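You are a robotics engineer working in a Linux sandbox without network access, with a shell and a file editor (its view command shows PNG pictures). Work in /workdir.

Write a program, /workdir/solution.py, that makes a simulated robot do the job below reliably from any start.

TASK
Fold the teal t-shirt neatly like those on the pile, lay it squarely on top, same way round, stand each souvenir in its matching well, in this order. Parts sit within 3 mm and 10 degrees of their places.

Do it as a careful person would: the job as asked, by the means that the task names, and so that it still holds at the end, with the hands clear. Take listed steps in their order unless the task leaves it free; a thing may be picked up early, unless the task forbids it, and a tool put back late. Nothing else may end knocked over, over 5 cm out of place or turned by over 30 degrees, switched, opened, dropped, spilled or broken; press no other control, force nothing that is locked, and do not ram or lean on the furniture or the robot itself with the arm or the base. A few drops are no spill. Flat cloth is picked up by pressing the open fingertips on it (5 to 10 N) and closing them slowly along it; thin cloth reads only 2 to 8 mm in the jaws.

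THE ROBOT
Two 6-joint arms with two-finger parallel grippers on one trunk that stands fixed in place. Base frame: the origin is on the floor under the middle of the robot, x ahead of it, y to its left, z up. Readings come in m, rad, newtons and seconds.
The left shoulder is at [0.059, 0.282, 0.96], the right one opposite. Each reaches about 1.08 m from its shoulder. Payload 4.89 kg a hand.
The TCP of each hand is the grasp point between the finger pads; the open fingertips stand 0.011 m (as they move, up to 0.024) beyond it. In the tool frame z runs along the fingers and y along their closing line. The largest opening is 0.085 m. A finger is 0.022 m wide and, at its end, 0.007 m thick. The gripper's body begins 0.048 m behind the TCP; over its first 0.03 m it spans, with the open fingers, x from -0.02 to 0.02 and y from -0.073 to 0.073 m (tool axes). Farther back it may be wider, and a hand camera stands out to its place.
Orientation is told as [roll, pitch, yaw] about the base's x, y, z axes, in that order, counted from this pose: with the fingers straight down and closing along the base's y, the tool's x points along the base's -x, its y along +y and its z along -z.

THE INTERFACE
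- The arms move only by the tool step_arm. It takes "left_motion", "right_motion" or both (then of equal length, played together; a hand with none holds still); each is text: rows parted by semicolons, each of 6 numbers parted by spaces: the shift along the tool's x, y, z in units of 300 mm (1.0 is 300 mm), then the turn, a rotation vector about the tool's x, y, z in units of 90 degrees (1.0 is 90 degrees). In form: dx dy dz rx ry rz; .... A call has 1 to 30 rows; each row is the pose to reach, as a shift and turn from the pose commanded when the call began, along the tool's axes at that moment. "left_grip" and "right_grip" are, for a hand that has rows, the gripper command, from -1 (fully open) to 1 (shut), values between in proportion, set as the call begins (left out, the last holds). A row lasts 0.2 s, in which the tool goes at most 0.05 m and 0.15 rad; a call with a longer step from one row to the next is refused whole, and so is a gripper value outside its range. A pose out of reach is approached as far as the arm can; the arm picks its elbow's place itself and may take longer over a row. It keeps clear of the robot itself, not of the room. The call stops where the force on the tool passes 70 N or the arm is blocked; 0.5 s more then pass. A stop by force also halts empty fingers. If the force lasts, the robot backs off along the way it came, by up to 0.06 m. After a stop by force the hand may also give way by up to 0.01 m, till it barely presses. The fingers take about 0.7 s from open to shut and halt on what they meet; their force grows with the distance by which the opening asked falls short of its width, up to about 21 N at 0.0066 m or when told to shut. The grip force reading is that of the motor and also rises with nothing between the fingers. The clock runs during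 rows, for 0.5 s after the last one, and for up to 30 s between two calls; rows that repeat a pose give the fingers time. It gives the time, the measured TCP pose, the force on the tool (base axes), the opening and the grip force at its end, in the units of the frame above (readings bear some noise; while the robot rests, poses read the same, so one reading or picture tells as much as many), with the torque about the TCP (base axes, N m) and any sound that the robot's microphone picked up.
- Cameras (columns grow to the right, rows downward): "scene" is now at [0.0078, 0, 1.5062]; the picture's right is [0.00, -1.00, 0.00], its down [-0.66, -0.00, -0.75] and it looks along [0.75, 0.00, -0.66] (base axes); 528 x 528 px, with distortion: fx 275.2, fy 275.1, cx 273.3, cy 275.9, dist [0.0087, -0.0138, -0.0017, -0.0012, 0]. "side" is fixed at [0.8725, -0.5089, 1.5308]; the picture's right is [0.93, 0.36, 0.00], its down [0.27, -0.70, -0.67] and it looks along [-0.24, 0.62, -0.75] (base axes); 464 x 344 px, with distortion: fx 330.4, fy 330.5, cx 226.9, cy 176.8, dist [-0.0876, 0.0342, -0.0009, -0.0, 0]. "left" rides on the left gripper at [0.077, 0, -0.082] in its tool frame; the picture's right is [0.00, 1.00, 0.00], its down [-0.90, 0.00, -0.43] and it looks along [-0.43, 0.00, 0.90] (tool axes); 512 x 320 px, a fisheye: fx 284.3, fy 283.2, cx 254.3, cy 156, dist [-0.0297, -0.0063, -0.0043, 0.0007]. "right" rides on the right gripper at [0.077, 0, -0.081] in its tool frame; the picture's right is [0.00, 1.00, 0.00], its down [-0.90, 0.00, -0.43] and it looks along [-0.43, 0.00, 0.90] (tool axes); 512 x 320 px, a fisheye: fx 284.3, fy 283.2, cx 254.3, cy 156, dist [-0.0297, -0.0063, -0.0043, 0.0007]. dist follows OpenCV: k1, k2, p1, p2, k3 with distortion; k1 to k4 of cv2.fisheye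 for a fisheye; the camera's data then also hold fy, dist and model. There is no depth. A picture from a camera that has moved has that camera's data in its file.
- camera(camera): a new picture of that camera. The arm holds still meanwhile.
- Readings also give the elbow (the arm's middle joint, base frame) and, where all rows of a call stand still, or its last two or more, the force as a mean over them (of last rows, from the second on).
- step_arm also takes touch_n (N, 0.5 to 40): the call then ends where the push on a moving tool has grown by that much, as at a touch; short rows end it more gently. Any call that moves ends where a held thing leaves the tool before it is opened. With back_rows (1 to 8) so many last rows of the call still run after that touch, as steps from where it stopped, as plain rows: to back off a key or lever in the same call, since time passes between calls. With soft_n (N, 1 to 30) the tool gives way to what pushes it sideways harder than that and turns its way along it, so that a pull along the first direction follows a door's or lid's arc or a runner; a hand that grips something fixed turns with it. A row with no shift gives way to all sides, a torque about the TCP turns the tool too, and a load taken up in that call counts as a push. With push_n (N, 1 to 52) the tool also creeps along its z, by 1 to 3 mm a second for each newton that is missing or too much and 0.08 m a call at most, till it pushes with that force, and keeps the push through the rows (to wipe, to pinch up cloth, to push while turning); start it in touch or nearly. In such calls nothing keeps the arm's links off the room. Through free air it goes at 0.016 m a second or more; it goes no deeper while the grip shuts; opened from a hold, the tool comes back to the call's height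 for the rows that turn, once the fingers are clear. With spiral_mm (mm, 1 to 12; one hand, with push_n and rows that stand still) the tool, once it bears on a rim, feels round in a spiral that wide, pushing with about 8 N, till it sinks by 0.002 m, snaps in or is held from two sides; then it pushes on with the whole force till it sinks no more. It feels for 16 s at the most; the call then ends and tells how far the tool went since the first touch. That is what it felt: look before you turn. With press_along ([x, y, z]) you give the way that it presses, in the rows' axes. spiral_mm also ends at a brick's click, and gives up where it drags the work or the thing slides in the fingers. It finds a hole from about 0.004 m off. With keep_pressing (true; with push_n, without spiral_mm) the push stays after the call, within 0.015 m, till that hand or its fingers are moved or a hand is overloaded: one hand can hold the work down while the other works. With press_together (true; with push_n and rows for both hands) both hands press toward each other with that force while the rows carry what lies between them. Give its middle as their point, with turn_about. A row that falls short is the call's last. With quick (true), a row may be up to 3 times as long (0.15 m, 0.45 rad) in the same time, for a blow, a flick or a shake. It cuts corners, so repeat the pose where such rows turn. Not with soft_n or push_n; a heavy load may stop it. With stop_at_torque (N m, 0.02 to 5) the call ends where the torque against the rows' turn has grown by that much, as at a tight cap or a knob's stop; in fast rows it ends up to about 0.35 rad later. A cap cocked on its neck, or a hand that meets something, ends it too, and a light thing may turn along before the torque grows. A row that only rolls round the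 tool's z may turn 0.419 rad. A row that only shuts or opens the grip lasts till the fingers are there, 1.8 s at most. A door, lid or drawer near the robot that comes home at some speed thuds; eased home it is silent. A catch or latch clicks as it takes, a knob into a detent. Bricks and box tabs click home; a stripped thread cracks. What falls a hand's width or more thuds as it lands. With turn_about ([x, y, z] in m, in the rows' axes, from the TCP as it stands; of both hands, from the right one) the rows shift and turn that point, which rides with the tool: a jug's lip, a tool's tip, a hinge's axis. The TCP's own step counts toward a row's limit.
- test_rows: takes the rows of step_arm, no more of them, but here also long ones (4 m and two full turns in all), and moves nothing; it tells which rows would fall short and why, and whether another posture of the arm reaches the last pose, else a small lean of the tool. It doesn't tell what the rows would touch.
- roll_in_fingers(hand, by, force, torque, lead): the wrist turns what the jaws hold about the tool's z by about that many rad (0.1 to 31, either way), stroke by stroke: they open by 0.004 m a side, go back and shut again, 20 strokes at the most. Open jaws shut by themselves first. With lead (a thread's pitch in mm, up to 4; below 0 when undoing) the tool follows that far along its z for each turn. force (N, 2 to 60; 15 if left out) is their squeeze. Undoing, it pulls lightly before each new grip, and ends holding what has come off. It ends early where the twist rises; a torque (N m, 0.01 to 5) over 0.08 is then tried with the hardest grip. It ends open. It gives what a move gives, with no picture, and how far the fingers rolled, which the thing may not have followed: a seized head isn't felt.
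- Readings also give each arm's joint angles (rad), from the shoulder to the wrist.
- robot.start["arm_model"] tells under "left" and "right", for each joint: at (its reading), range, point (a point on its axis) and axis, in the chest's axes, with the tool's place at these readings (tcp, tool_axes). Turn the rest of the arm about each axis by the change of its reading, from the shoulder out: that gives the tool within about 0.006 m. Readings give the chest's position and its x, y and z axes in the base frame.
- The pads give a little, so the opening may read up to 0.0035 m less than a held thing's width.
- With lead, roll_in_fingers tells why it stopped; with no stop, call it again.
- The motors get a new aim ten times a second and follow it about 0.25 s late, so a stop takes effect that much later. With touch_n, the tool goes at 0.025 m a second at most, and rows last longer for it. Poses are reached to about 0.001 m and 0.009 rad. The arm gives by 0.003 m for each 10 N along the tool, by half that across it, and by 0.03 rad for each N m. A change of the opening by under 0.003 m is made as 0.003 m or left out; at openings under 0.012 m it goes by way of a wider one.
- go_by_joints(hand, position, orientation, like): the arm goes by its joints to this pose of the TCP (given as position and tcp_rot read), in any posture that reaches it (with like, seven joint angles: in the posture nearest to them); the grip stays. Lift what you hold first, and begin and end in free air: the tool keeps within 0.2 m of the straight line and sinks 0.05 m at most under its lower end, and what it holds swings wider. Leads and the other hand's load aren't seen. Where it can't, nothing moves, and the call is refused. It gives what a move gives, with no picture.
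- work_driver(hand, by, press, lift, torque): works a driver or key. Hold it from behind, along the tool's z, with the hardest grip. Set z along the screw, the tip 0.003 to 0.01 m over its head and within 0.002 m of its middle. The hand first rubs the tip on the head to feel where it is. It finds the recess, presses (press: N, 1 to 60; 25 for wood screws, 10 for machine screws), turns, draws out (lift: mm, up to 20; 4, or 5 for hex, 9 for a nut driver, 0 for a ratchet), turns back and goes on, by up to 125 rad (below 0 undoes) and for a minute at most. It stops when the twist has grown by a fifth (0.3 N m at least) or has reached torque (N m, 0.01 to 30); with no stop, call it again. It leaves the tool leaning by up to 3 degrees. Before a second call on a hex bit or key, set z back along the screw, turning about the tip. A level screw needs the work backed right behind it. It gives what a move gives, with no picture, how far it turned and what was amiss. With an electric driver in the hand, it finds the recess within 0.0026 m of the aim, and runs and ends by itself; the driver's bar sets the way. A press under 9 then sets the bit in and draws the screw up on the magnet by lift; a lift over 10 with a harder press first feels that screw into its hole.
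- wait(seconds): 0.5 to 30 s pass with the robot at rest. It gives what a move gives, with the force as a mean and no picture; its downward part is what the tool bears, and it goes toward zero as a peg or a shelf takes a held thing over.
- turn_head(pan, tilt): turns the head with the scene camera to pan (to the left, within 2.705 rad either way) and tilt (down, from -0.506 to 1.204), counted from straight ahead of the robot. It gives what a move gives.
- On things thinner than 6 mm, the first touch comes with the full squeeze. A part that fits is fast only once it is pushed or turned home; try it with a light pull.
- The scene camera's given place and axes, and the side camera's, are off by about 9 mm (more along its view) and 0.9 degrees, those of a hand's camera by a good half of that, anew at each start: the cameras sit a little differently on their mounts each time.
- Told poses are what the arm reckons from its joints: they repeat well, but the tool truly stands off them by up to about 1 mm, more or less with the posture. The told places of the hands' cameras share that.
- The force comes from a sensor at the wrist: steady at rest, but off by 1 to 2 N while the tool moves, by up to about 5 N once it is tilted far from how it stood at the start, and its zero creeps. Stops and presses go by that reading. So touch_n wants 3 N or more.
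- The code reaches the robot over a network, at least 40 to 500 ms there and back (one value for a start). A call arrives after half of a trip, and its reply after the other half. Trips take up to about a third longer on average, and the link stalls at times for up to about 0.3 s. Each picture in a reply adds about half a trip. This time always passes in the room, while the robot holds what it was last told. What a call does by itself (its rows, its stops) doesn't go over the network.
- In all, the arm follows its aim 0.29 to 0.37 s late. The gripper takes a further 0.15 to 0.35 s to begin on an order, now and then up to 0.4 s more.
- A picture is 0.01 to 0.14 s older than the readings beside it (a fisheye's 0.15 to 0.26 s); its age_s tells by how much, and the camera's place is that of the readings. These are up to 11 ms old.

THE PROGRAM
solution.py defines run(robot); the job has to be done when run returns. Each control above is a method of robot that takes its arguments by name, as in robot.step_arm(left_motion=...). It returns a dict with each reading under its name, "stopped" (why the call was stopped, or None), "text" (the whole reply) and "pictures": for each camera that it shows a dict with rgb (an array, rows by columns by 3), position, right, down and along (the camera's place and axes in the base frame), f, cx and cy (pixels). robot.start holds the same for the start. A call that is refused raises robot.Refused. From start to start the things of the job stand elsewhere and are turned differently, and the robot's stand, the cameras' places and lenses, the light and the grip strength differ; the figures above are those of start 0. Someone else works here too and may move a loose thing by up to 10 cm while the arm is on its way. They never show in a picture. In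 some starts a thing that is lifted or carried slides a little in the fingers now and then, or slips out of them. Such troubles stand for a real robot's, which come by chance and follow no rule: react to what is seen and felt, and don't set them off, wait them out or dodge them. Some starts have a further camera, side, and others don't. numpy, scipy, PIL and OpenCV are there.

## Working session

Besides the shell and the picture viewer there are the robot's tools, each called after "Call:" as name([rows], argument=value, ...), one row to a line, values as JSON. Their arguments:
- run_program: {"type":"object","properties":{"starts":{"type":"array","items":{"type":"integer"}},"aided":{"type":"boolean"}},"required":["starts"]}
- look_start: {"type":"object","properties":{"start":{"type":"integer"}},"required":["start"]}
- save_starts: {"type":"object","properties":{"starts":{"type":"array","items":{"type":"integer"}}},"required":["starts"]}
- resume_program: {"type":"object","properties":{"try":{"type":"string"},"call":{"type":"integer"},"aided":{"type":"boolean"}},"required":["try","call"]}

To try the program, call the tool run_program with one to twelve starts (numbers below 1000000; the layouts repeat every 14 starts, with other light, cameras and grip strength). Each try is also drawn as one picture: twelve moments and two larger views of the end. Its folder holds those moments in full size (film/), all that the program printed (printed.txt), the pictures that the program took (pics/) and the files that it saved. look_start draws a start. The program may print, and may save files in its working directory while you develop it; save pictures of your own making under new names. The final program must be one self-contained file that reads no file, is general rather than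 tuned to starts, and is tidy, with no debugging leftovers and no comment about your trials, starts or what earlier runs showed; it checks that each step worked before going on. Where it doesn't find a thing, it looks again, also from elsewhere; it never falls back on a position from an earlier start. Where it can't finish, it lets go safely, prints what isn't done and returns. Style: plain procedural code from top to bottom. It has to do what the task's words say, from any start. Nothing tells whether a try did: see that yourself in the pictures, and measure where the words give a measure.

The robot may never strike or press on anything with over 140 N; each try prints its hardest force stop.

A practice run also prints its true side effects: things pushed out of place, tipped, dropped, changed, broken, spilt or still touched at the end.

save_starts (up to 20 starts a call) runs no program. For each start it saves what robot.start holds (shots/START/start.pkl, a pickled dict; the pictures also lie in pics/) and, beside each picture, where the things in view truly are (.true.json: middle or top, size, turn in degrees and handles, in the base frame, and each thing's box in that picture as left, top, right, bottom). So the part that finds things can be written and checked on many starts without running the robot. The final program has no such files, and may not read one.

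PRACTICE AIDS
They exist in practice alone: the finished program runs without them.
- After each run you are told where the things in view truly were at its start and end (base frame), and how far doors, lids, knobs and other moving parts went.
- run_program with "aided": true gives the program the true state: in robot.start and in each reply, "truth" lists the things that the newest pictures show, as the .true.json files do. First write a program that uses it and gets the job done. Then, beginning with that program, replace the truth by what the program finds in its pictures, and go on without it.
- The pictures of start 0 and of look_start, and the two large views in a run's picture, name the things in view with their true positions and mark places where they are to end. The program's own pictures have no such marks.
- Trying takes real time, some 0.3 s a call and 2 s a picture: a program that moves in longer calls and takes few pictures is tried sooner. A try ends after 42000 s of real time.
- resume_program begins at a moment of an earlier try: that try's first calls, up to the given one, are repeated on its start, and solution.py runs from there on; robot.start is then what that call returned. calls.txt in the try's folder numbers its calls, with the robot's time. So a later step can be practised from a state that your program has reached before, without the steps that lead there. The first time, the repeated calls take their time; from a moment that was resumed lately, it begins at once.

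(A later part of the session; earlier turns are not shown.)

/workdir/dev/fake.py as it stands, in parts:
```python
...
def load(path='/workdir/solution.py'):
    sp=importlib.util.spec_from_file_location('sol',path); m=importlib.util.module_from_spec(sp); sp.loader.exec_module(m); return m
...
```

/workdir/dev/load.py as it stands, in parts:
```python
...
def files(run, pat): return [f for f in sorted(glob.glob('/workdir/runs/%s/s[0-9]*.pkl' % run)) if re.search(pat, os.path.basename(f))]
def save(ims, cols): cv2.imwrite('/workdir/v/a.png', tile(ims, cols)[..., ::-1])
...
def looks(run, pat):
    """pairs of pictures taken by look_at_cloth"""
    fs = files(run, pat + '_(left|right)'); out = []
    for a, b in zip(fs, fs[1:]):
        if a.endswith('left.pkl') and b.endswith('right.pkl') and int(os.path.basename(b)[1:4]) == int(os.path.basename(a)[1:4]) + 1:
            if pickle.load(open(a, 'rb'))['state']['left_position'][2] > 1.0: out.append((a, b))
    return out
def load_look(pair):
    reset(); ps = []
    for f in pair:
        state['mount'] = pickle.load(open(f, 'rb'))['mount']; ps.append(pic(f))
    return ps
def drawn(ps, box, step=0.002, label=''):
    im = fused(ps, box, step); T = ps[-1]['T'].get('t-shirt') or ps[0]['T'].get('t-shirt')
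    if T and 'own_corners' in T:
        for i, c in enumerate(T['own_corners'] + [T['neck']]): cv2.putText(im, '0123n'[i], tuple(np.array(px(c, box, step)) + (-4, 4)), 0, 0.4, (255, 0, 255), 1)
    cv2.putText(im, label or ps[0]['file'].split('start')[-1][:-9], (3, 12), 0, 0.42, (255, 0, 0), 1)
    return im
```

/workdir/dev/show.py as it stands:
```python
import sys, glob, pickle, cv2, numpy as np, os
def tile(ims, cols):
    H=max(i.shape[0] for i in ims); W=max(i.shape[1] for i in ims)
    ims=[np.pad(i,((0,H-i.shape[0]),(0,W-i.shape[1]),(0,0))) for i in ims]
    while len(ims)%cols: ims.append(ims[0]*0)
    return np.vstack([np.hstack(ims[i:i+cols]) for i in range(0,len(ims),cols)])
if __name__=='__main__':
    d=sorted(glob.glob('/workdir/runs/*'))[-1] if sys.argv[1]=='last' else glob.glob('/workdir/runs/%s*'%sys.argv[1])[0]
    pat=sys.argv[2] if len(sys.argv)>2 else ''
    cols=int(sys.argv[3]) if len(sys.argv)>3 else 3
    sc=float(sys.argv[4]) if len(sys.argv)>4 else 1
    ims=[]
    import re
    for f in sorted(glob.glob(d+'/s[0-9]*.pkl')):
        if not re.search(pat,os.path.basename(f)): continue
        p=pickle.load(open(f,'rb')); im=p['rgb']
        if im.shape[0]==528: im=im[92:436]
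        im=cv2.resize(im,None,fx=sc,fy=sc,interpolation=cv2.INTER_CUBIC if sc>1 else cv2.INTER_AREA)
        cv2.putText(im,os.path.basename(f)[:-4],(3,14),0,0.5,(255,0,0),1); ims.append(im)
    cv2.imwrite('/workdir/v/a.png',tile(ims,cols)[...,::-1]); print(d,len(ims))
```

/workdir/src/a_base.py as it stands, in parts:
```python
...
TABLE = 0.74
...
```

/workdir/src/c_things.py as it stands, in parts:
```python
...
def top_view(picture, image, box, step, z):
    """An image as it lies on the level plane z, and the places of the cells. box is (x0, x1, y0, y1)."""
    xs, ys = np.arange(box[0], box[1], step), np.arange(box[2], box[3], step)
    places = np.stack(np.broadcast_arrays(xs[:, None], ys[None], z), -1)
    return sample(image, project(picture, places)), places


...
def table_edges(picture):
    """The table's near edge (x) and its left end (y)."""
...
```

View /workdir/v/b.png

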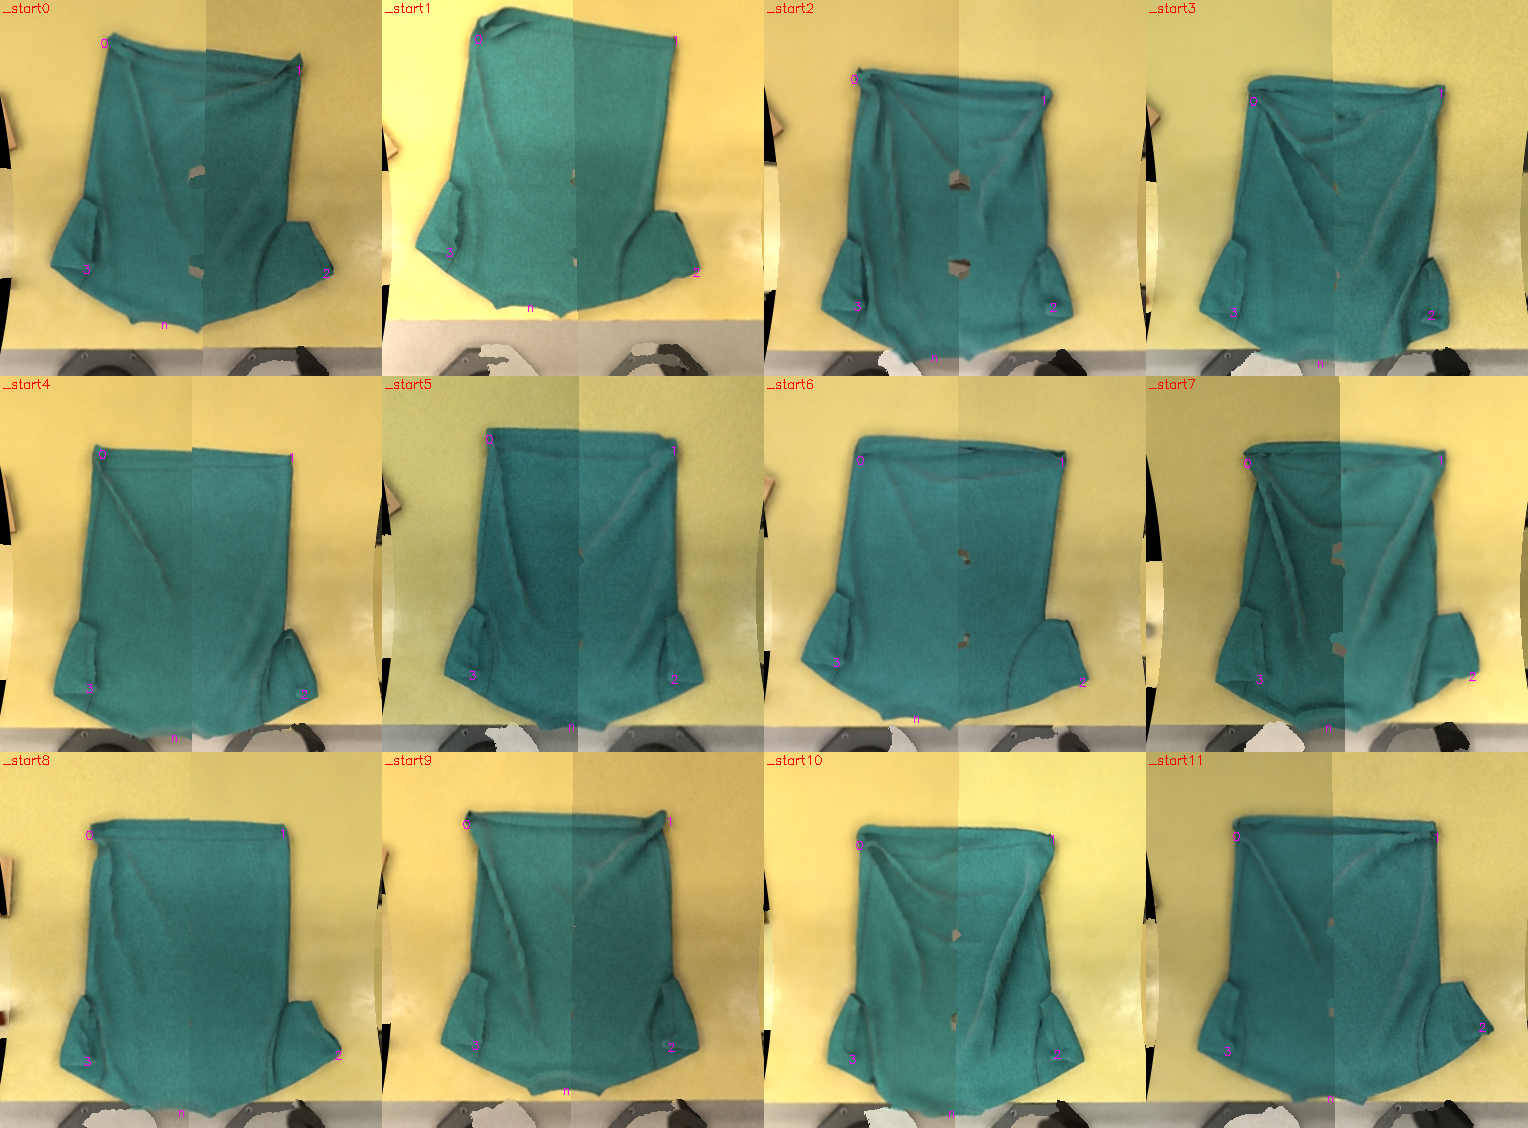

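View /workdir/v/c.png

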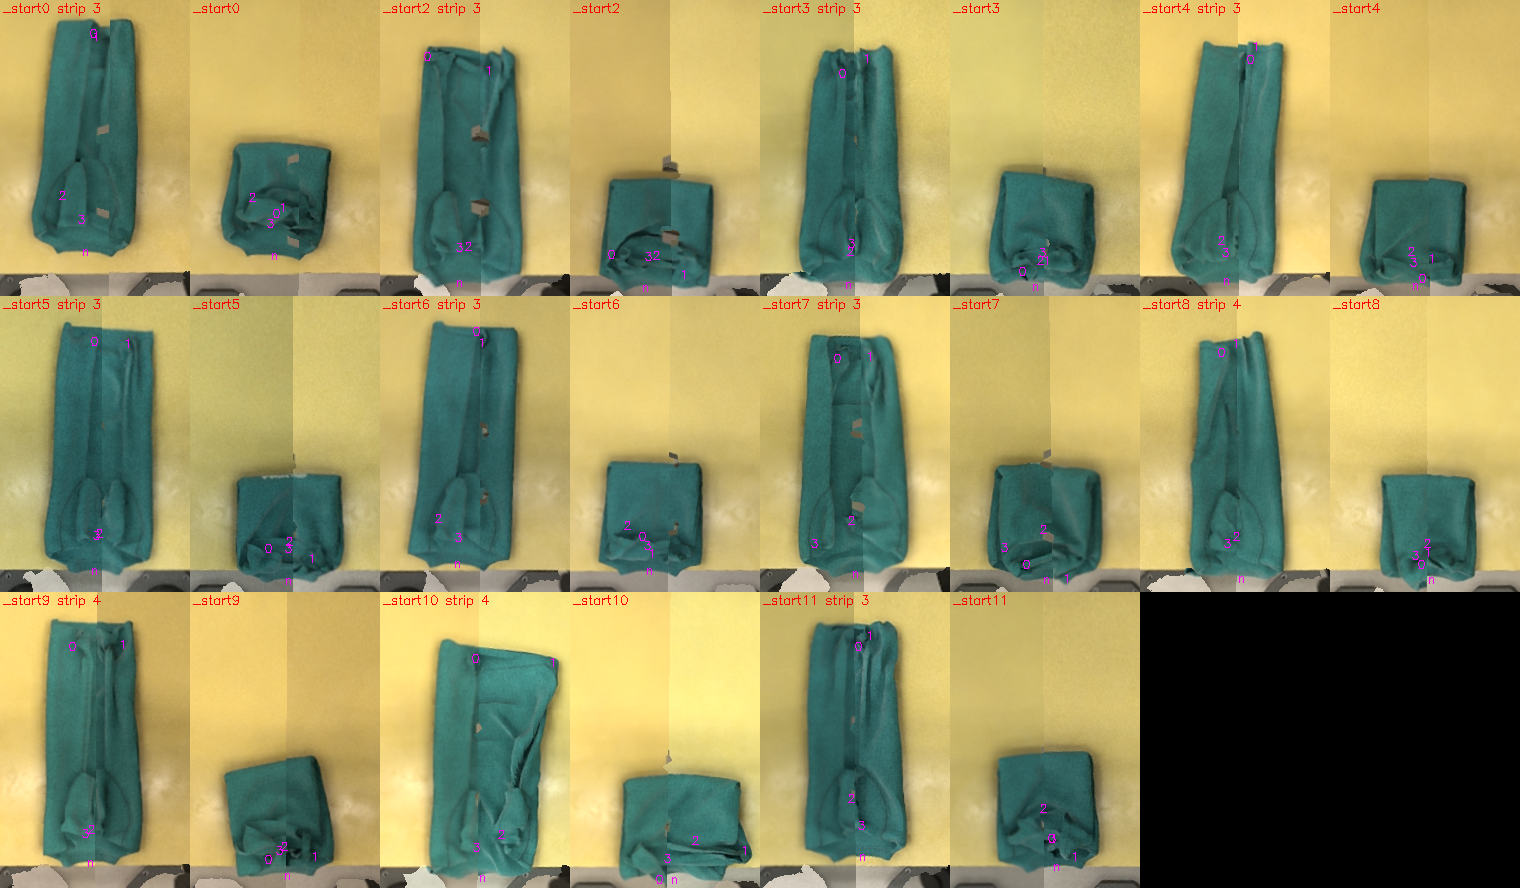

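View /workdir/v/a.png

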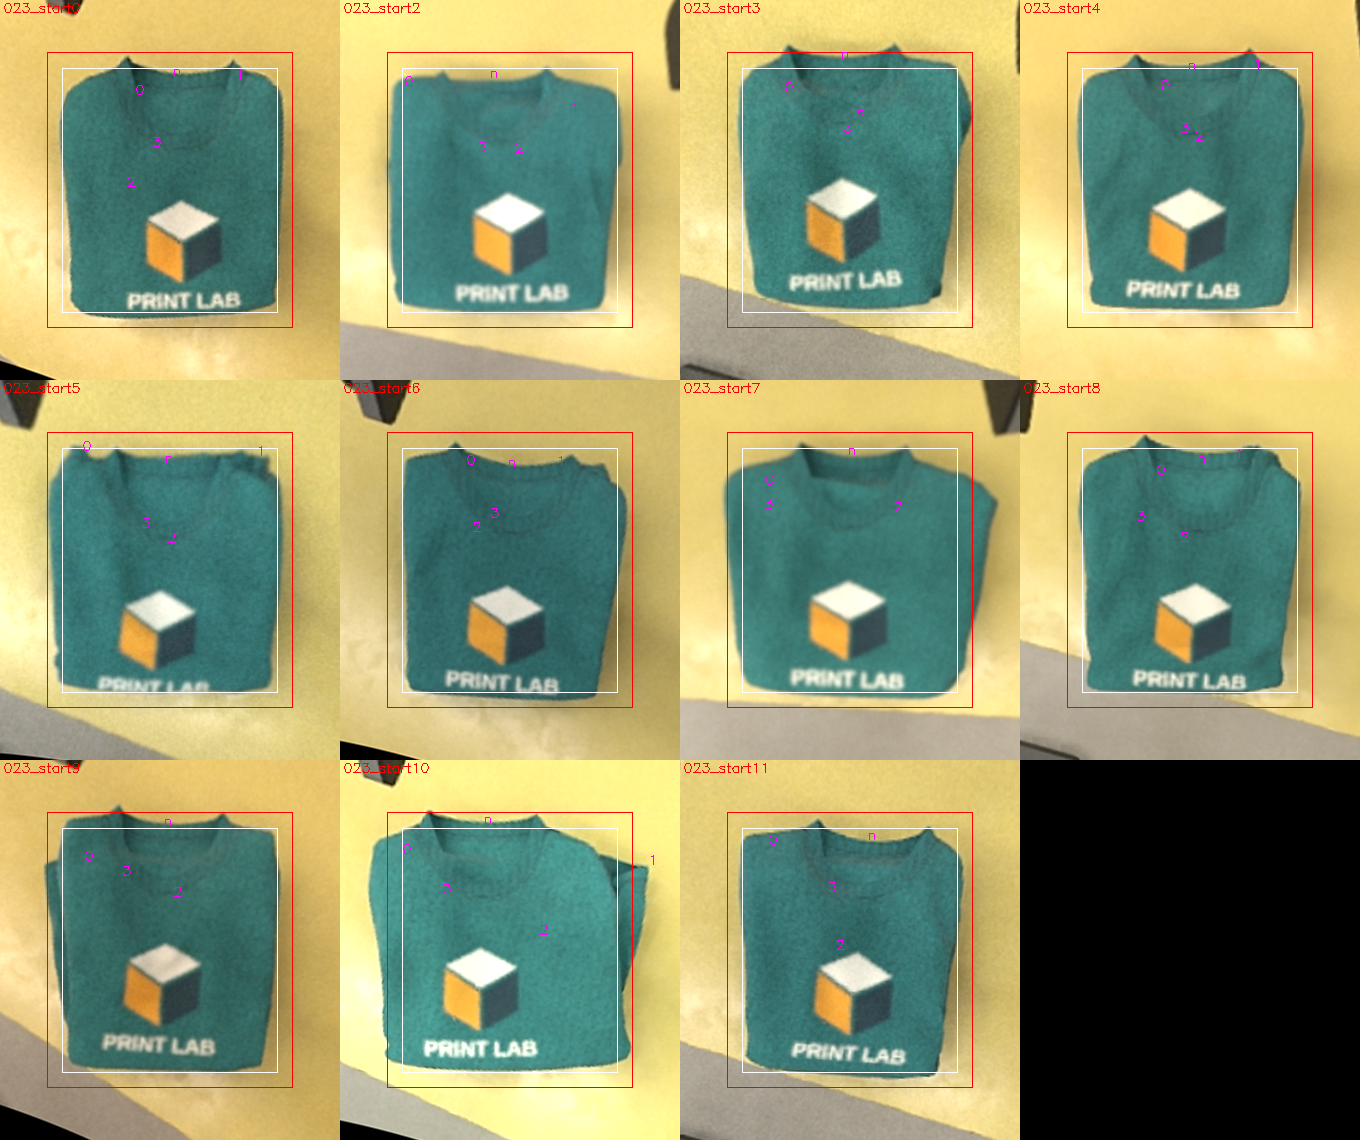

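```bash
cd /workdir; for k in 0 1 6 4 9 11; do echo "--- $k"; awk '/hem\?/{f=1} /== half/{exit} f' runs/023_start$k/log.txt | grep -v -E "press|closed" | cut -c1-330 | head -$([ $k = 1 ] && echo 44 || echo 17); done
```

```text
--- 0
[205.0|1886] hem? 0.3257 1.0276 0.0
[209.1|1892] drift left [1.5424, -0.4534, -0.2887] 0.0061
[209.1|1896] corner left [0.665, 0.1357, 0.0] [0.668, 0.1397, 0.0] [0.7115, -0.7027, 0.0]
[209.1|1896]   nearest corner 0 [0.002, 0.0063, 0.742]
[209.1|1899] corner right [0.6593, -0.19, 0.0] [0.6618, -0.1894, 0.0] [0.7348, 0.6783, 0.0]
[209.1|1899]   nearest corner 1 [-0.0058, -0.0056, 0.75]
[222.0|2214] lifted {'left': 0.004, 'right': 0.0023}
[227.6|2361] before taut 0.2907 [-0.6, -1.0, 1.4] [-1.6, -0.6, 0.0]
[230.4|2434]    !! False stopped in row 7 (left hand): the force on the tool changed by as much as was asked; the c []
[230.4|2434] taut 0.352 [-0.2, -3.6, 1.6] [-1.5, 2.4, 0.4] 0.004 0.0029
[230.4|2434] == laydown
[233.8|2599]   view hang {'centre': [0.518, -0.005, 0.882], 'top_z': 1.12, 'own_corners': [[0.49, 0.155, 1.099], [0.483, -0.195, 1.092], [0.478, -0.195, 0.75], [0.492, 0.129, 0.743]], 'lies_open': 0.13, 'neck': [0.516, 0.011, 0.657]}
[241.6|2831]   view laid {'centre': [0.828, 0.001, 0.746], 'top_z': 0.773, 'own_corners': [[1.017, 0.158, 0.757], [1.007, -0.197, 0.75], [0.702, -0.236, 0.755], [0.692, 0.16, 0.756]], 'lies_open': 0.84, 'neck': [0.609, 0.026, 0.742]}
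[246.8|2892]    off left 0.0054 0.0081 [-0.4, -0.2, 1.0]
[249.0|2928]    off left 0.0053 0.0068 [-0.4, -0.5, 0.8]
[249.0|2928] == sides
[252.0|2948] drift left [1.4, 1.8, 1.4] 0.0079
--- 1
[233.1|1910] hem? 0.3264 1.0386 0.0
[236.6|1922] corner left [0.7136, 0.1044, 0.0] [0.7192, 0.1048, 0.0] [0.7872, -0.6167, 0.0]
[236.6|1922]   nearest corner 0 [-0.0032, -0.0058, 0.746]
[236.6|1924] corner right [0.729, -0.2217, 0.0] [0.7306, -0.2201, 0.0] [0.6417, 0.767, 0.0]
[236.6|1924]   nearest corner 1 [-0.0036, -0.0059, 0.744]
[248.4|2221] lifted {'left': 0.004, 'right': 0.0021}
[253.4|2350] before taut 0.2914 [-1.7, -1.8, 0.4] [0.2, -1.8, -0.5]
[255.8|2415]    !! False stopped in row 7 (left hand): the force on the tool changed by as much as was asked; the c []
[255.8|2415] taut 0.3427 [-1.8, -4.2, 0.3] [0.1, 0.2, -0.3] 0.004 0.0021
[255.8|2415] == laydown
[258.8|2541]   view hang {'centre': [0.549, 0.011, 0.873], 'top_z': 1.12, 'own_corners': [[0.53, 0.151, 1.098], [0.529, -0.192, 1.094], [0.561, -0.201, 0.73], [0.521, 0.166, 0.747]], 'lies_open': 0.12, 'neck': [0.528, 0.049, 0.653]}
[265.5|2745]   view laid {'centre': [0.858, 0.017, 0.745], 'top_z': 0.774, 'own_corners': [[1.054, 0.151, 0.751], [1.055, -0.192, 0.748], [0.701, -0.219, 0.746], [0.733, 0.188, 0.76]], 'lies_open': 0.87, 'neck': [0.642, 0.054, 0.742]}
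[271.6|2827] == sides
[274.4|2859] spread? 0.4837 0.1641 -0.2482 0.2004
[274.4|2859] frame [0.6378, 0.0569, 0.0] [0.987, -0.1607, 0.0] length 0.4837 widths [[-187, 183], [-252, 183], [-174, 162], [-169, 159], [-168, 154]]
[274.4|2859] side right {'left': [0.118, 0.254, -0.017], 'right': [0.445, 0.161, 0.039]}
[293.7|3155] lifted {'left': 0.0036, 'right': 0.0036}
[297.9|3270]    !! False stopped in row 16 (right hand): the arm was blocked; the commanded pose is now the measure ['the right forearm leant on something, up to 25 N', 'stops so far: 1']
[297.9|3270] TROUBLE Traceback (most recent call last):
  File "solution.py", line 1743, in trouble_with
    step(*arguments)
    ~~~~^^^^^^^^^^^^
  File "solution.py", line 1710, in fold_and_pile
    strip = fold_sides(points)
  File "solution.py", line 1550, in fold_sides
    if not fold_side(points, neck, along, max(HANDS, key=lambda hand: (aside * SIDE[hand]).max()), bite, gap):
           ~~~~~~~~~^^^^^^^^^^^^^^^^^^^^^^^^^^^^^^^^^^^^^^^^^^^^^^^^^^^^^^^^^^^^^^^^^^^^^^^^^^^^^^^^^^^^^^^^^
  File "solution.py", line 1528, in fold_side
    return turn_in(spots, ends, outwards, gap)
  File "solution.py", line 1506, in turn_in
    haul(steps, 0.15)
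    ~~~~^^^^^^^^^^^^^
  File "solution.py", line 1308, in haul
    raise Setback('the arms were held up')
<run_path>.Setback: the arms were held up

[297.9|3297]   view trouble {'centre': [0.871, 0.043, 0.747], 'top_z': 0.793, 'own_corners': [[1.086, 0.144, 0.768], [1.092, -0.079, 0.769], [0.731, 0.052, 0.765], [0.737, 0.182, 0.76]], 'lies_open': 0.68, 'neck': [0.651, 0.044, 0.742]}
--- 6
[183.6|1694] hem? 0.3289 1.0166 0.0
[186.4|1701] corner left [0.659, 0.106, 0.0] [0.6638, 0.1096, 0.0] [0.7546, -0.6562, 0.0]
[186.4|1701]   nearest corner 0 [-0.0058, 0.0014, 0.742]
[186.4|1704] corner right [0.6776, -0.2224, 0.0] [0.6832, -0.2188, 0.0] [0.715, 0.6991, 0.0]
[186.4|1704]   nearest corner 1 [-0.0052, -0.0042, 0.747]
[195.8|1950] lifted {'left': 0.0036, 'right': 0.0024}
[200.5|2063] before taut 0.2939 [-0.2, -0.7, -0.1] [1.5, -0.8, 1.6]
[202.8|2108]    !! False stopped in row 7 (left hand): the force on the tool changed by as much as was asked; the c []
[202.8|2108] taut 0.3481 [0.3, -1.4, -0.3] [2.0, 1.6, 2.0] 0.0036 0.0024
[202.8|2108] == laydown
[205.9|2204]   view hang {'centre': [0.496, 0.005, 0.866], 'top_z': 1.118, 'own_corners': [[0.483, 0.155, 1.095], [0.483, -0.194, 1.094], [0.469, -0.209, 0.71], [0.451, 0.156, 0.737]], 'lies_open': 0.12, 'neck': [0.482, 0.036, 0.644]}
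[211.5|2366]   view laid {'centre': [0.802, 0.01, 0.744], 'top_z': 0.767, 'own_corners': [[1.006, 0.155, 0.751], [1.005, -0.195, 0.749], [0.644, -0.225, 0.75], [0.674, 0.18, 0.761]], 'lies_open': 0.9, 'neck': [0.584, 0.047, 0.742]}
[215.6|2459] == sides
[218.2|2473] spread? 0.4776 0.165 -0.238 0.2047
[218.2|2473] frame [0.5786, 0.0447, 0.0] [0.9871, -0.1603, 0.0] length 0.4776 widths [[-188, 196], [-252, 189], [-175, 170], [-172, 171], [-169, 173]]
[218.2|2473] side right {'left': [0.117, 0.254, -0.017], 'right': [0.443, 0.167, 0.033]}
[230.1|2644] lifted {'left': 0.002, 'right': 0.002}
--- 4
[202.3|1567] hem? 0.3319 1.023 0.0
[204.6|1572] drift right [1.0898, -0.3006, -1.0887] 0.0038
[204.6|1574] corner left [0.6436, 0.1584, 0.0] [0.6512, 0.1608, 0.0] [0.7244, -0.6894, 0.0]
[204.6|1574]   nearest corner 0 [-0.0042, 0.0072, 0.742]
[204.6|1577] corner right [0.6366, -0.1734, 0.0] [0.6402, -0.1738, 0.0] [0.7278, 0.6858, 0.0]
[204.6|1577]   nearest corner 1 [-0.0032, -0.0062, 0.75]
[214.2|1856] lifted {'left': 0.003, 'right': 0.0019}
[218.7|1959] before taut 0.2969 [0.0, 1.3, -1.0] [0.5, 2.3, 0.4]
[221.1|2005]    !! False stopped in row 7 (right hand): the force on the tool changed by as much as was asked; the  []
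[221.1|2005] taut 0.3561 [0.2, -1.3, -0.9] [0.8, 5.0, 1.1] 0.003 0.0019
[221.1|2005] == laydown
[224.2|2077]   view hang {'centre': [0.471, -0.009, 0.859], 'top_z': 1.112, 'own_corners': [[0.46, 0.159, 1.094], [0.459, -0.198, 1.097], [0.441, -0.201, 0.703], [0.432, 0.135, 0.722]], 'lies_open': 0.11, 'neck': [0.453, 0.003, 0.634]}
[228.8|2213]   view laid {'centre': [0.771, -0.004, 0.744], 'top_z': 0.765, 'own_corners': [[0.985, 0.161, 0.751], [0.984, -0.197, 0.754], [0.622, -0.201, 0.763], [0.634, 0.153, 0.751]], 'lies_open': 0.88, 'neck': [0.554, 0.013, 0.73]}
[231.6|2264] == sides
[234.1|2280] drift left [0.0, 1.5, 0.2] 0.0031
[234.1|2284] spread? 0.4779 0.162 -0.244 0.1846
[234.1|2285] frame [0.5604, 0.032, 0.0] [0.9921, -0.1256, 0.0] length 0.4779 widths [[-201, 184], [-228, 172], [-176, 161], [-170, 161], [-163, 164]]
--- 9
[174.5|1613] hem? 0.3306 1.0438 0.0
[177.6|1620] corner left [0.6296, 0.1544, 0.0] [0.6299, 0.1554, 0.0] [0.6517, -0.7585, 0.0]
[177.6|1620]   nearest corner 0 [-0.0009, 0.0056, 0.742]
[177.6|1623] corner right [0.6636, -0.1744, 0.0] [0.665, -0.1747, 0.0] [0.7057, 0.7085, 0.0]
[177.6|1623]   nearest corner 1 [-0.005, -0.0023, 0.742]
[187.4|1865] lifted {'left': 0.0035, 'right': 0.0032}
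[192.2|1971] before taut 0.2956 [0.9, 0.3, -0.8] [-0.4, -1.1, 1.1]
[194.7|2021]    !! False stopped in row 7 (left hand): the force on the tool changed by as much as was asked; the c []
[194.7|2021] taut 0.3519 [1.0, -2.3, -0.7] [-0.3, 1.5, 0.4] 0.0035 0.0032
[194.7|2021] == laydown
[197.8|2116]   view hang {'centre': [0.504, -0.018, 0.871], 'top_z': 1.115, 'own_corners': [[0.485, 0.156, 1.098], [0.484, -0.196, 1.099], [0.448, -0.184, 0.725], [0.489, 0.143, 0.725]], 'lies_open': 0.12, 'neck': [0.492, -0.014, 0.645]}
[203.8|2296]   view laid {'centre': [0.809, -0.013, 0.745], 'top_z': 0.767, 'own_corners': [[1.009, 0.158, 0.753], [1.009, -0.196, 0.754], [0.66, -0.177, 0.761], [0.667, 0.146, 0.748]], 'lies_open': 0.84, 'neck': [0.589, -0.003, 0.742]}
[209.2|2400] == sides
[211.9|2413] drift right [-1.5, -0.9, 0.5] 0.0064
[211.9|2419] spread? 0.4658 0.151 -0.212 0.2083
[211.9|2420] frame [0.5866, -0.0057, 0.0] [0.9996, -0.0298, 0.0] length 0.4658 widths [[-186, 187], [-200, 193], [-167, 164], [-161, 158], [-157, 156]]
[211.9|2420] side right {'left': [0.087, 0.203, 0.034], 'right': [0.431, 0.147, 0.053]}
--- 11
[205.3|1567] hem? 0.3335 1.0159 0.0
[208.0|1576] corner left [0.647, 0.1517, 0.0] [0.6486, 0.1521, 0.0] [0.7314, -0.682, 0.0]
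[208.0|1576]   nearest corner 0 [-0.0026, 0.0039, 0.742]
[208.0|1579] corner right [0.637, -0.1817, 0.0] [0.6386, -0.1821, 0.0] [0.7673, 0.6413, 0.0]
[208.0|1579]   nearest corner 1 [-0.0016, -0.0019, 0.752]
[214.3|1720] lifted {'left': 0.0027, 'right': 0.002}
[218.9|1833] before taut 0.2985 [0.7, 1.4, 1.8] [-1.2, 0.2, 1.2]
[221.3|1878]    !! False stopped in row 7 (right hand): the force on the tool changed by as much as was asked; the  []
[221.3|1878] taut 0.352 [1.1, -0.5, 2.2] [-1.0, 2.7, 1.1] 0.0027 0.002
[221.3|1878] == laydown
[224.3|1954]   view hang {'centre': [0.484, -0.02, 0.873], 'top_z': 1.118, 'own_corners': [[0.474, 0.156, 1.1], [0.472, -0.196, 1.108], [0.447, -0.214, 0.755], [0.42, 0.135, 0.731]], 'lies_open': 0.14, 'neck': [0.467, -0.02, 0.65]}
[229.5|2077]   view laid {'centre': [0.8, -0.014, 0.745], 'top_z': 0.767, 'own_corners': [[1.001, 0.157, 0.758], [1.0, -0.194, 0.764], [0.693, -0.257, 0.75], [0.656, 0.165, 0.757]], 'lies_open': 0.88, 'neck': [0.578, -0.005, 0.744]}
[233.1|2130] == sides
[235.7|2136] drift left [0.9, 1.1, 0.8] 0.0075
[235.7|2140] spread? 0.4695 0.1638 -0.229 0.217
[235.7|2140] frame [0.5722, -0.0016, 0.0] [0.9994, -0.0352, 0.0] length 0.4695 widths [[-184, 185], [-263, 202], [-174, 169], [-168, 168], [-163, 166]]
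[235.7|2140] side right {'left': [0.131, 0.256, -0.019], 'right': [0.432, 0.16, 0.04]}
```

```bash
cd /workdir; cat > dev/t40.py <<'EOF'
exec(open('/workdir/dev/load.py').read())
for d in sorted(glob.glob('/workdir/runs/019_*')+glob.glob('/workdir/runs/023_*')):
    run=os.path.basename(d); p=load_look(files(run,'ready_scene')[:1])[0]; near,left=table_edges(p); L=looks(run,'ready')
    out=[]
    for q in load_look(L[-1]):
        bare=(np.abs(q['red'])<0.12)&(np.abs(q['blue'])<0.25)&(q['light']>-0.8)
        view,places=top_view(q,bare,(0.45,0.8,-0.25,0.05),0.002,TABLE)
        prof=(view>0.5).mean(axis=1); out.append(places[np.argmax(prof>0.5),0,0])
    S=looks(run,'sides'); n=load_look(S[0])[0]['T']['t-shirt']['neck'] if S else 0
    print(run,'scene %.3f'%near,'hands',np.round(out,3),'left %.3f'%left,n)
EOF
python3 dev/t40.py; grep -n "'near'\]\|'left'\]" src/*.py | cut -c1-200; grep -n "def top_view" -A10 src/*.py
```

```text
019_start16 scene 0.532 hands [0.572 0.572] left 0.474 [0.57, -0.006, 0.742]
019_start17 scene 0.547 hands [0.57 0.57] left 0.504 [0.589, 0.014, 0.742]
019_start18 scene 0.544 hands [0.574 0.572] left 0.618 [0.58, -0.002, 0.745]
019_start19 scene 0.568 hands [0.574 0.572] left 0.600 [0.614, 0.01, 0.742]
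019_start20 scene 0.568 hands [0.572 0.574] left 0.612 [0.613, 0.001, 0.742]
019_start21 scene 0.550 hands [0.572 0.574] left 0.513 [0.601, 0.008, 0.742]
019_start22 scene 0.571 hands [0.572 0.572] left 0.597 [0.61, 0.008, 0.744]
019_start23 scene 0.562 hands [0.568 0.572] left 0.681 [0.604, 0.024, 0.745]
019_start24 scene 0.574 hands [0.576 0.57 ] left 0.528 [0.612, 0.019, 0.745]
019_start25 scene 0.532 hands [0.572 0.574] left 0.432 [0.579, 0.023, 0.742]
019_start26 scene 0.568 hands [0.572 0.572] left 0.591 [0.612, 0.014, 0.742]
019_start27 scene 0.577 hands [0.572 0.574] left 0.600 [0.613, -0.024, 0.742]
023_start0 scene 0.565 hands [0.572 0.574] left 0.612 [0.615, 0.028, 0.742]
023_start1 scene 0.610 hands [0.62 0.62] left 0.570 [0.642, 0.055, 0.742]
023_start10 scene 0.556 hands [0.57 0.57] left 0.507 [0.554, -0.009, 0.747]
023_start11 scene 0.553 hands [0.574 0.572] left 0.420 [0.579, -0.005, 0.745]
023_start2 scene 0.541 hands [0.57 0.57] left 0.504 [0.56, 0.019, 0.741]
023_start3 scene 0.544 hands [0.574 0.572] left 0.489 [0.55, 0.012, 0.734]
023_start4 scene 0.541 hands [0.566 0.574] left 0.582 [0.554, 0.012, 0.73]
023_start5 scene 0.562 hands [0.572 0.572] left 0.597 [0.571, -0.013, 0.746]
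023_start6 scene 0.565 hands [0.57  0.574] left 0.606 [0.585, 0.048, 0.742]
023_start7 scene 0.568 hands [0.574 0.576] left 0.459 [0.57, -0.001, 0.746]
023_start8 scene 0.541 hands [0.572 0.57 ] left 0.597 [0.555, 0.001, 0.734]
023_start9 scene 0.565 hands [0.572 0.572] left 0.681 [0.591, -0.004, 0.742]
src/d_carry.py:162:    middle = np.arange(state['near'] + 0.08, 0.86, 0.025), np.arange(-0.08, 0.36, 0.025)
src/d_carry.py:411:        xs, ys = np.arange(state['near'] + 0.05, 1.0, 0.015), np.arange(border + 0.015, state['left'] - 0.04, 0.015)
src/d_carry.py:413:        carry(name, sorted(spots, key=lambda spot: dist(spot['where'], (state['near'], border + 0.05)))[:12])
src/f_cloth.py:172:        if dist(tip, arm_base('right')) < 1.0 and tip[0] > state['near'] + 0.02:
src/f_cloth.py:229:        apart = dist(corners['left'][0], corners['right'][0])
src/f_cloth.py:236:        lay_away(0.35, state['near'] + 0.42, width, 0.6)
src/f_cloth.py:244:            apart = dist(corners['left'][0], corners['right'][0])
src/g_fold.py:17:    near = state['near']
src/g_fold.py:178:    return (corners[:, 0].min() > state['near'] - 0.015 and corners[:, 1].max() < state['border']
src/h_job.py:11:    state['near'], state['left'] = table_edges(photo('scene'))
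src/c_things.py:52:def top_view(picture, image, box, step, z):
src/c_things.py-53-    """An image as it lies on the level plane z, and the places of the cells. box is (x0, x1, y0, y1)."""
src/c_things.py-54-    xs, ys = np.arange(box[0], box[1], step), np.arange(box[2], box[3], step)
src/c_things.py-55-    places = np.stack(np.broadcast_arrays(xs[:, None], ys[None], z), -1)
src/c_things.py-56-    return sample(image, project(picture, places)), places
src/c_things.py-57-
src/c_things.py-58-
src/c_things.py-59-def fit_stand(picture, guess):
src/c_things.py-60-    """The stand's (x, y, yaw) near a guess, by the rims of its empty wells, and the names of the wells that fit."""
src/c_things.py-61-    def rims(names):
src/c_things.py-62-        points = well_rims(names)
```

```bash
cd /workdir; for k in 8 9 10 7 6 4; do echo "--- $k"; awk '/== sides/{f=1} /== half/{exit} f' runs/023_start$k/log.txt | grep -E "frame|side |lifted" | cut -c1-250; done; cat > dev/t41.py <<'EOF'
exec(open('/workdir/dev/load.py').read())
ims=[]
for run in sys.argv[1].split(','):
    L=looks(run,'sides')
    for l in L[:4]: ims.append(drawn(load_look(l),(0.53,1.1,-0.3,0.26),0.0016,run[3:]))
    while len(ims)%4: ims.append(ims[-1]*0)
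save(ims,4)
EOF
python3 dev/t41.py 023_start8,023_start9,023_start10,023_start7
```

```text
--- 8
[180.2|1997] frame [0.5537, 0.0008, 0.0] [0.9991, -0.0425, 0.0] length 0.4846 widths [[-192, 194], [-245, 187], [-167, 166], [-166, 162], [-161, 163]]
[180.2|1997] side right {'left': [0.117, 0.248, -0.011], 'right': [0.448, 0.157, 0.043]}
[195.5|2290] lifted {'left': 0.0027, 'right': 0.0027}
[205.6|2500] frame [0.5588, -0.0031, 0.0] [0.9991, -0.0425, 0.0] length 0.4771 widths [[-84, 200], [-82, 195], [-85, 170], [-84, 162], [-87, 161]]
[205.6|2500] side left {'right': [0.087, 0.197, 0.04], 'left': [0.437, 0.155, 0.045]}
[220.3|2882] lifted {'right': 0.0047, 'left': 0.0031}
[230.1|3095] frame [0.5633, -0.0385, 0.0] [0.9991, -0.0425, 0.0] length 0.4663 widths [[-73, 115], [-63, 114], [-56, 130], [-49, 133], [-41, 138]]
[230.1|3095] side left {'right': [0.258, 0.126, 0.111], 'left': [0.416, 0.14, 0.06]}
[243.7|3365] lifted {'right': 0.0023, 'left': 0.0016}
[252.4|3517] frame [0.5616, -0.024, 0.0] [0.9991, -0.0425, 0.0] length 0.4815 widths [[-85, 106], [-76, 102], [-68, 111], [-55, 96], [-44, 101]]
--- 9
[211.9|2420] frame [0.5866, -0.0057, 0.0] [0.9996, -0.0298, 0.0] length 0.4658 widths [[-186, 187], [-200, 193], [-167, 164], [-161, 158], [-157, 156]]
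[211.9|2420] side right {'left': [0.087, 0.203, 0.034], 'right': [0.431, 0.147, 0.053]}
[225.6|2664] lifted {'left': 0.0035, 'right': 0.0032}
[236.2|2892] frame [0.584, -0.0036, 0.0] [0.9996, -0.0298, 0.0] length 0.4766 widths [[-104, 179], [-104, 187], [-102, 158], [-93, 154], [-91, 150]]
[236.2|2892] side left {'right': [0.091, 0.194, 0.043], 'left': [0.417, 0.159, 0.041]}
[251.6|3145] lifted {'right': 0.0035, 'left': 0.0}
[259.7|3231] frame [0.5876, 0.0001, 0.0] [0.9996, -0.0298, 0.0] length 0.473 widths [[-104, 189], [-103, 188], [-101, 166], [-91, 163], [-93, 157]]
[259.7|3231] side left {'right': [0.095, 0.187, 0.046], 'left': [0.416, 0.16, 0.032]}
[276.8|3551] lifted {'right': 0.0061, 'left': 0.0032}
[289.3|3745] frame [0.5792, -0.0001, 0.0] [0.9996, -0.0298, 0.0] length 0.4755 widths [[-102, 94], [-97, 88], [-93, 94], [-81, 95], [-79, 97]]
--- 10
[200.9|2012] frame [0.5449, -0.0096, 0.0] [1.0, -0.0038, 0.0] length 0.4826 widths [[-164, 145], [-203, 196], [-161, 156], [-153, 154], [-144, 151]]
[200.9|2012] side right {'left': [0.102, 0.207, 0.03], 'right': [0.437, 0.164, 0.036]}
[217.6|2330] lifted {'left': 0.0008, 'right': 0.0023}
[226.8|2424] frame [0.549, -0.0217, 0.0] [1.0, -0.0038, 0.0] length 0.4725 widths [[-168, 161], [-199, 208], [-161, 166], [-153, 164], [-142, 161]]
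[226.8|2424] side left {'right': [0.106, 0.2, 0.033], 'left': [0.438, 0.156, 0.036]}
[241.9|2757] lifted {'right': 0.0053, 'left': 0.0027}
[252.0|2945] frame [0.5491, -0.0356, 0.0] [1.0, -0.0038, 0.0] length 0.4765 widths [[-144, 113], [-187, 110], [-141, 110], [-129, 112], [-114, 113]]
[252.0|2945] side right {'left': [0.106, 0.181, 0.052]}
[264.3|3059] lifted {'left': 0.0032}
[275.9|3219] frame [0.5518, -0.0464, 0.0] [1.0, -0.0038, 0.0] length 0.4679 widths [[-87, 124], [-89, 118], [-92, 117], [-102, 115], [-124, 113]]
--- 7
[204.0|2567] frame [0.5622, -0.0036, 0.0] [0.9983, -0.0588, 0.0] length 0.4788 widths [[-152, 173], [-234, 181], [-164, 158], [-159, 153], [-147, 149]]
[204.0|2567] side right {'left': [0.123, 0.229, 0.008], 'right': [0.44, 0.159, 0.041]}
[220.4|2903] lifted {'left': 0.0036, 'right': 0.0027}
[230.4|3097] frame [0.5649, 0.0017, 0.0] [0.9983, -0.0588, 0.0] length 0.4718 widths [[-106, 168], [-103, 174], [-101, 153], [-92, 148], [-84, 144]]
[230.4|3097] side left {'right': [0.082, 0.177, 0.06], 'left': [0.428, 0.153, 0.047]}
[244.1|3366] lifted {'right': 0.004, 'left': 0.0036}
[253.3|3528] frame [0.5644, -0.0067, 0.0] [0.9983, -0.0588, 0.0] length 0.4745 widths [[-106, 110], [-99, 111], [-92, 111], [-80, 112], [-67, 112]]
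--- 6
[218.2|2473] frame [0.5786, 0.0447, 0.0] [0.9871, -0.1603, 0.0] length 0.4776 widths [[-188, 196], [-252, 189], [-175, 170], [-172, 171], [-169, 173]]
[218.2|2473] side right {'left': [0.117, 0.254, -0.017], 'right': [0.443, 0.167, 0.033]}
[230.1|2644] lifted {'left': 0.002, 'right': 0.002}
[242.5|2909] frame [0.5874, 0.035, 0.0] [0.9871, -0.1603, 0.0] length 0.4783 widths [[-101, 199], [-94, 187], [-89, 172], [-86, 174], [-84, 175]]
[242.5|2909] side left {'right': [0.079, 0.194, 0.043], 'left': [0.438, 0.171, 0.029]}
[254.1|3036] lifted {'right': 0.0048, 'left': 0.002}
[266.1|3221] frame [0.5814, 0.026, 0.0] [0.9871, -0.1603, 0.0] length 0.4812 widths [[-101, 99], [-91, 101], [-80, 108], [-69, 116], [-60, 119]]
--- 4
[234.1|2285] frame [0.5604, 0.032, 0.0] [0.9921, -0.1256, 0.0] length 0.4779 widths [[-201, 184], [-228, 172], [-176, 161], [-170, 161], [-163, 164]]
[234.1|2285] side right {'left': [0.101, 0.234, 0.003], 'right': [0.443, 0.156, 0.044]}
[246.6|2490] lifted {'left': 0.0046, 'right': 0.0019}
[259.6|2747] frame [0.5578, 0.0078, 0.0] [0.9921, -0.1256, 0.0] length 0.4798 widths [[-89, 203], [-80, 192], [-76, 177], [-69, 181], [-74, 179]]
[259.6|2747] side left {'right': [0.067, 0.195, 0.042], 'left': [0.429, 0.18, 0.02]}
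[274.2|3059] lifted {'right': 0.0034, 'left': 0.003}
[285.2|3229] frame [0.5545, 0.0073, 0.0] [0.9921, -0.1256, 0.0] length 0.4835 widths [[-91, 115], [-80, 111], [-74, 111], [-62, 107], [-62, 108]]
```

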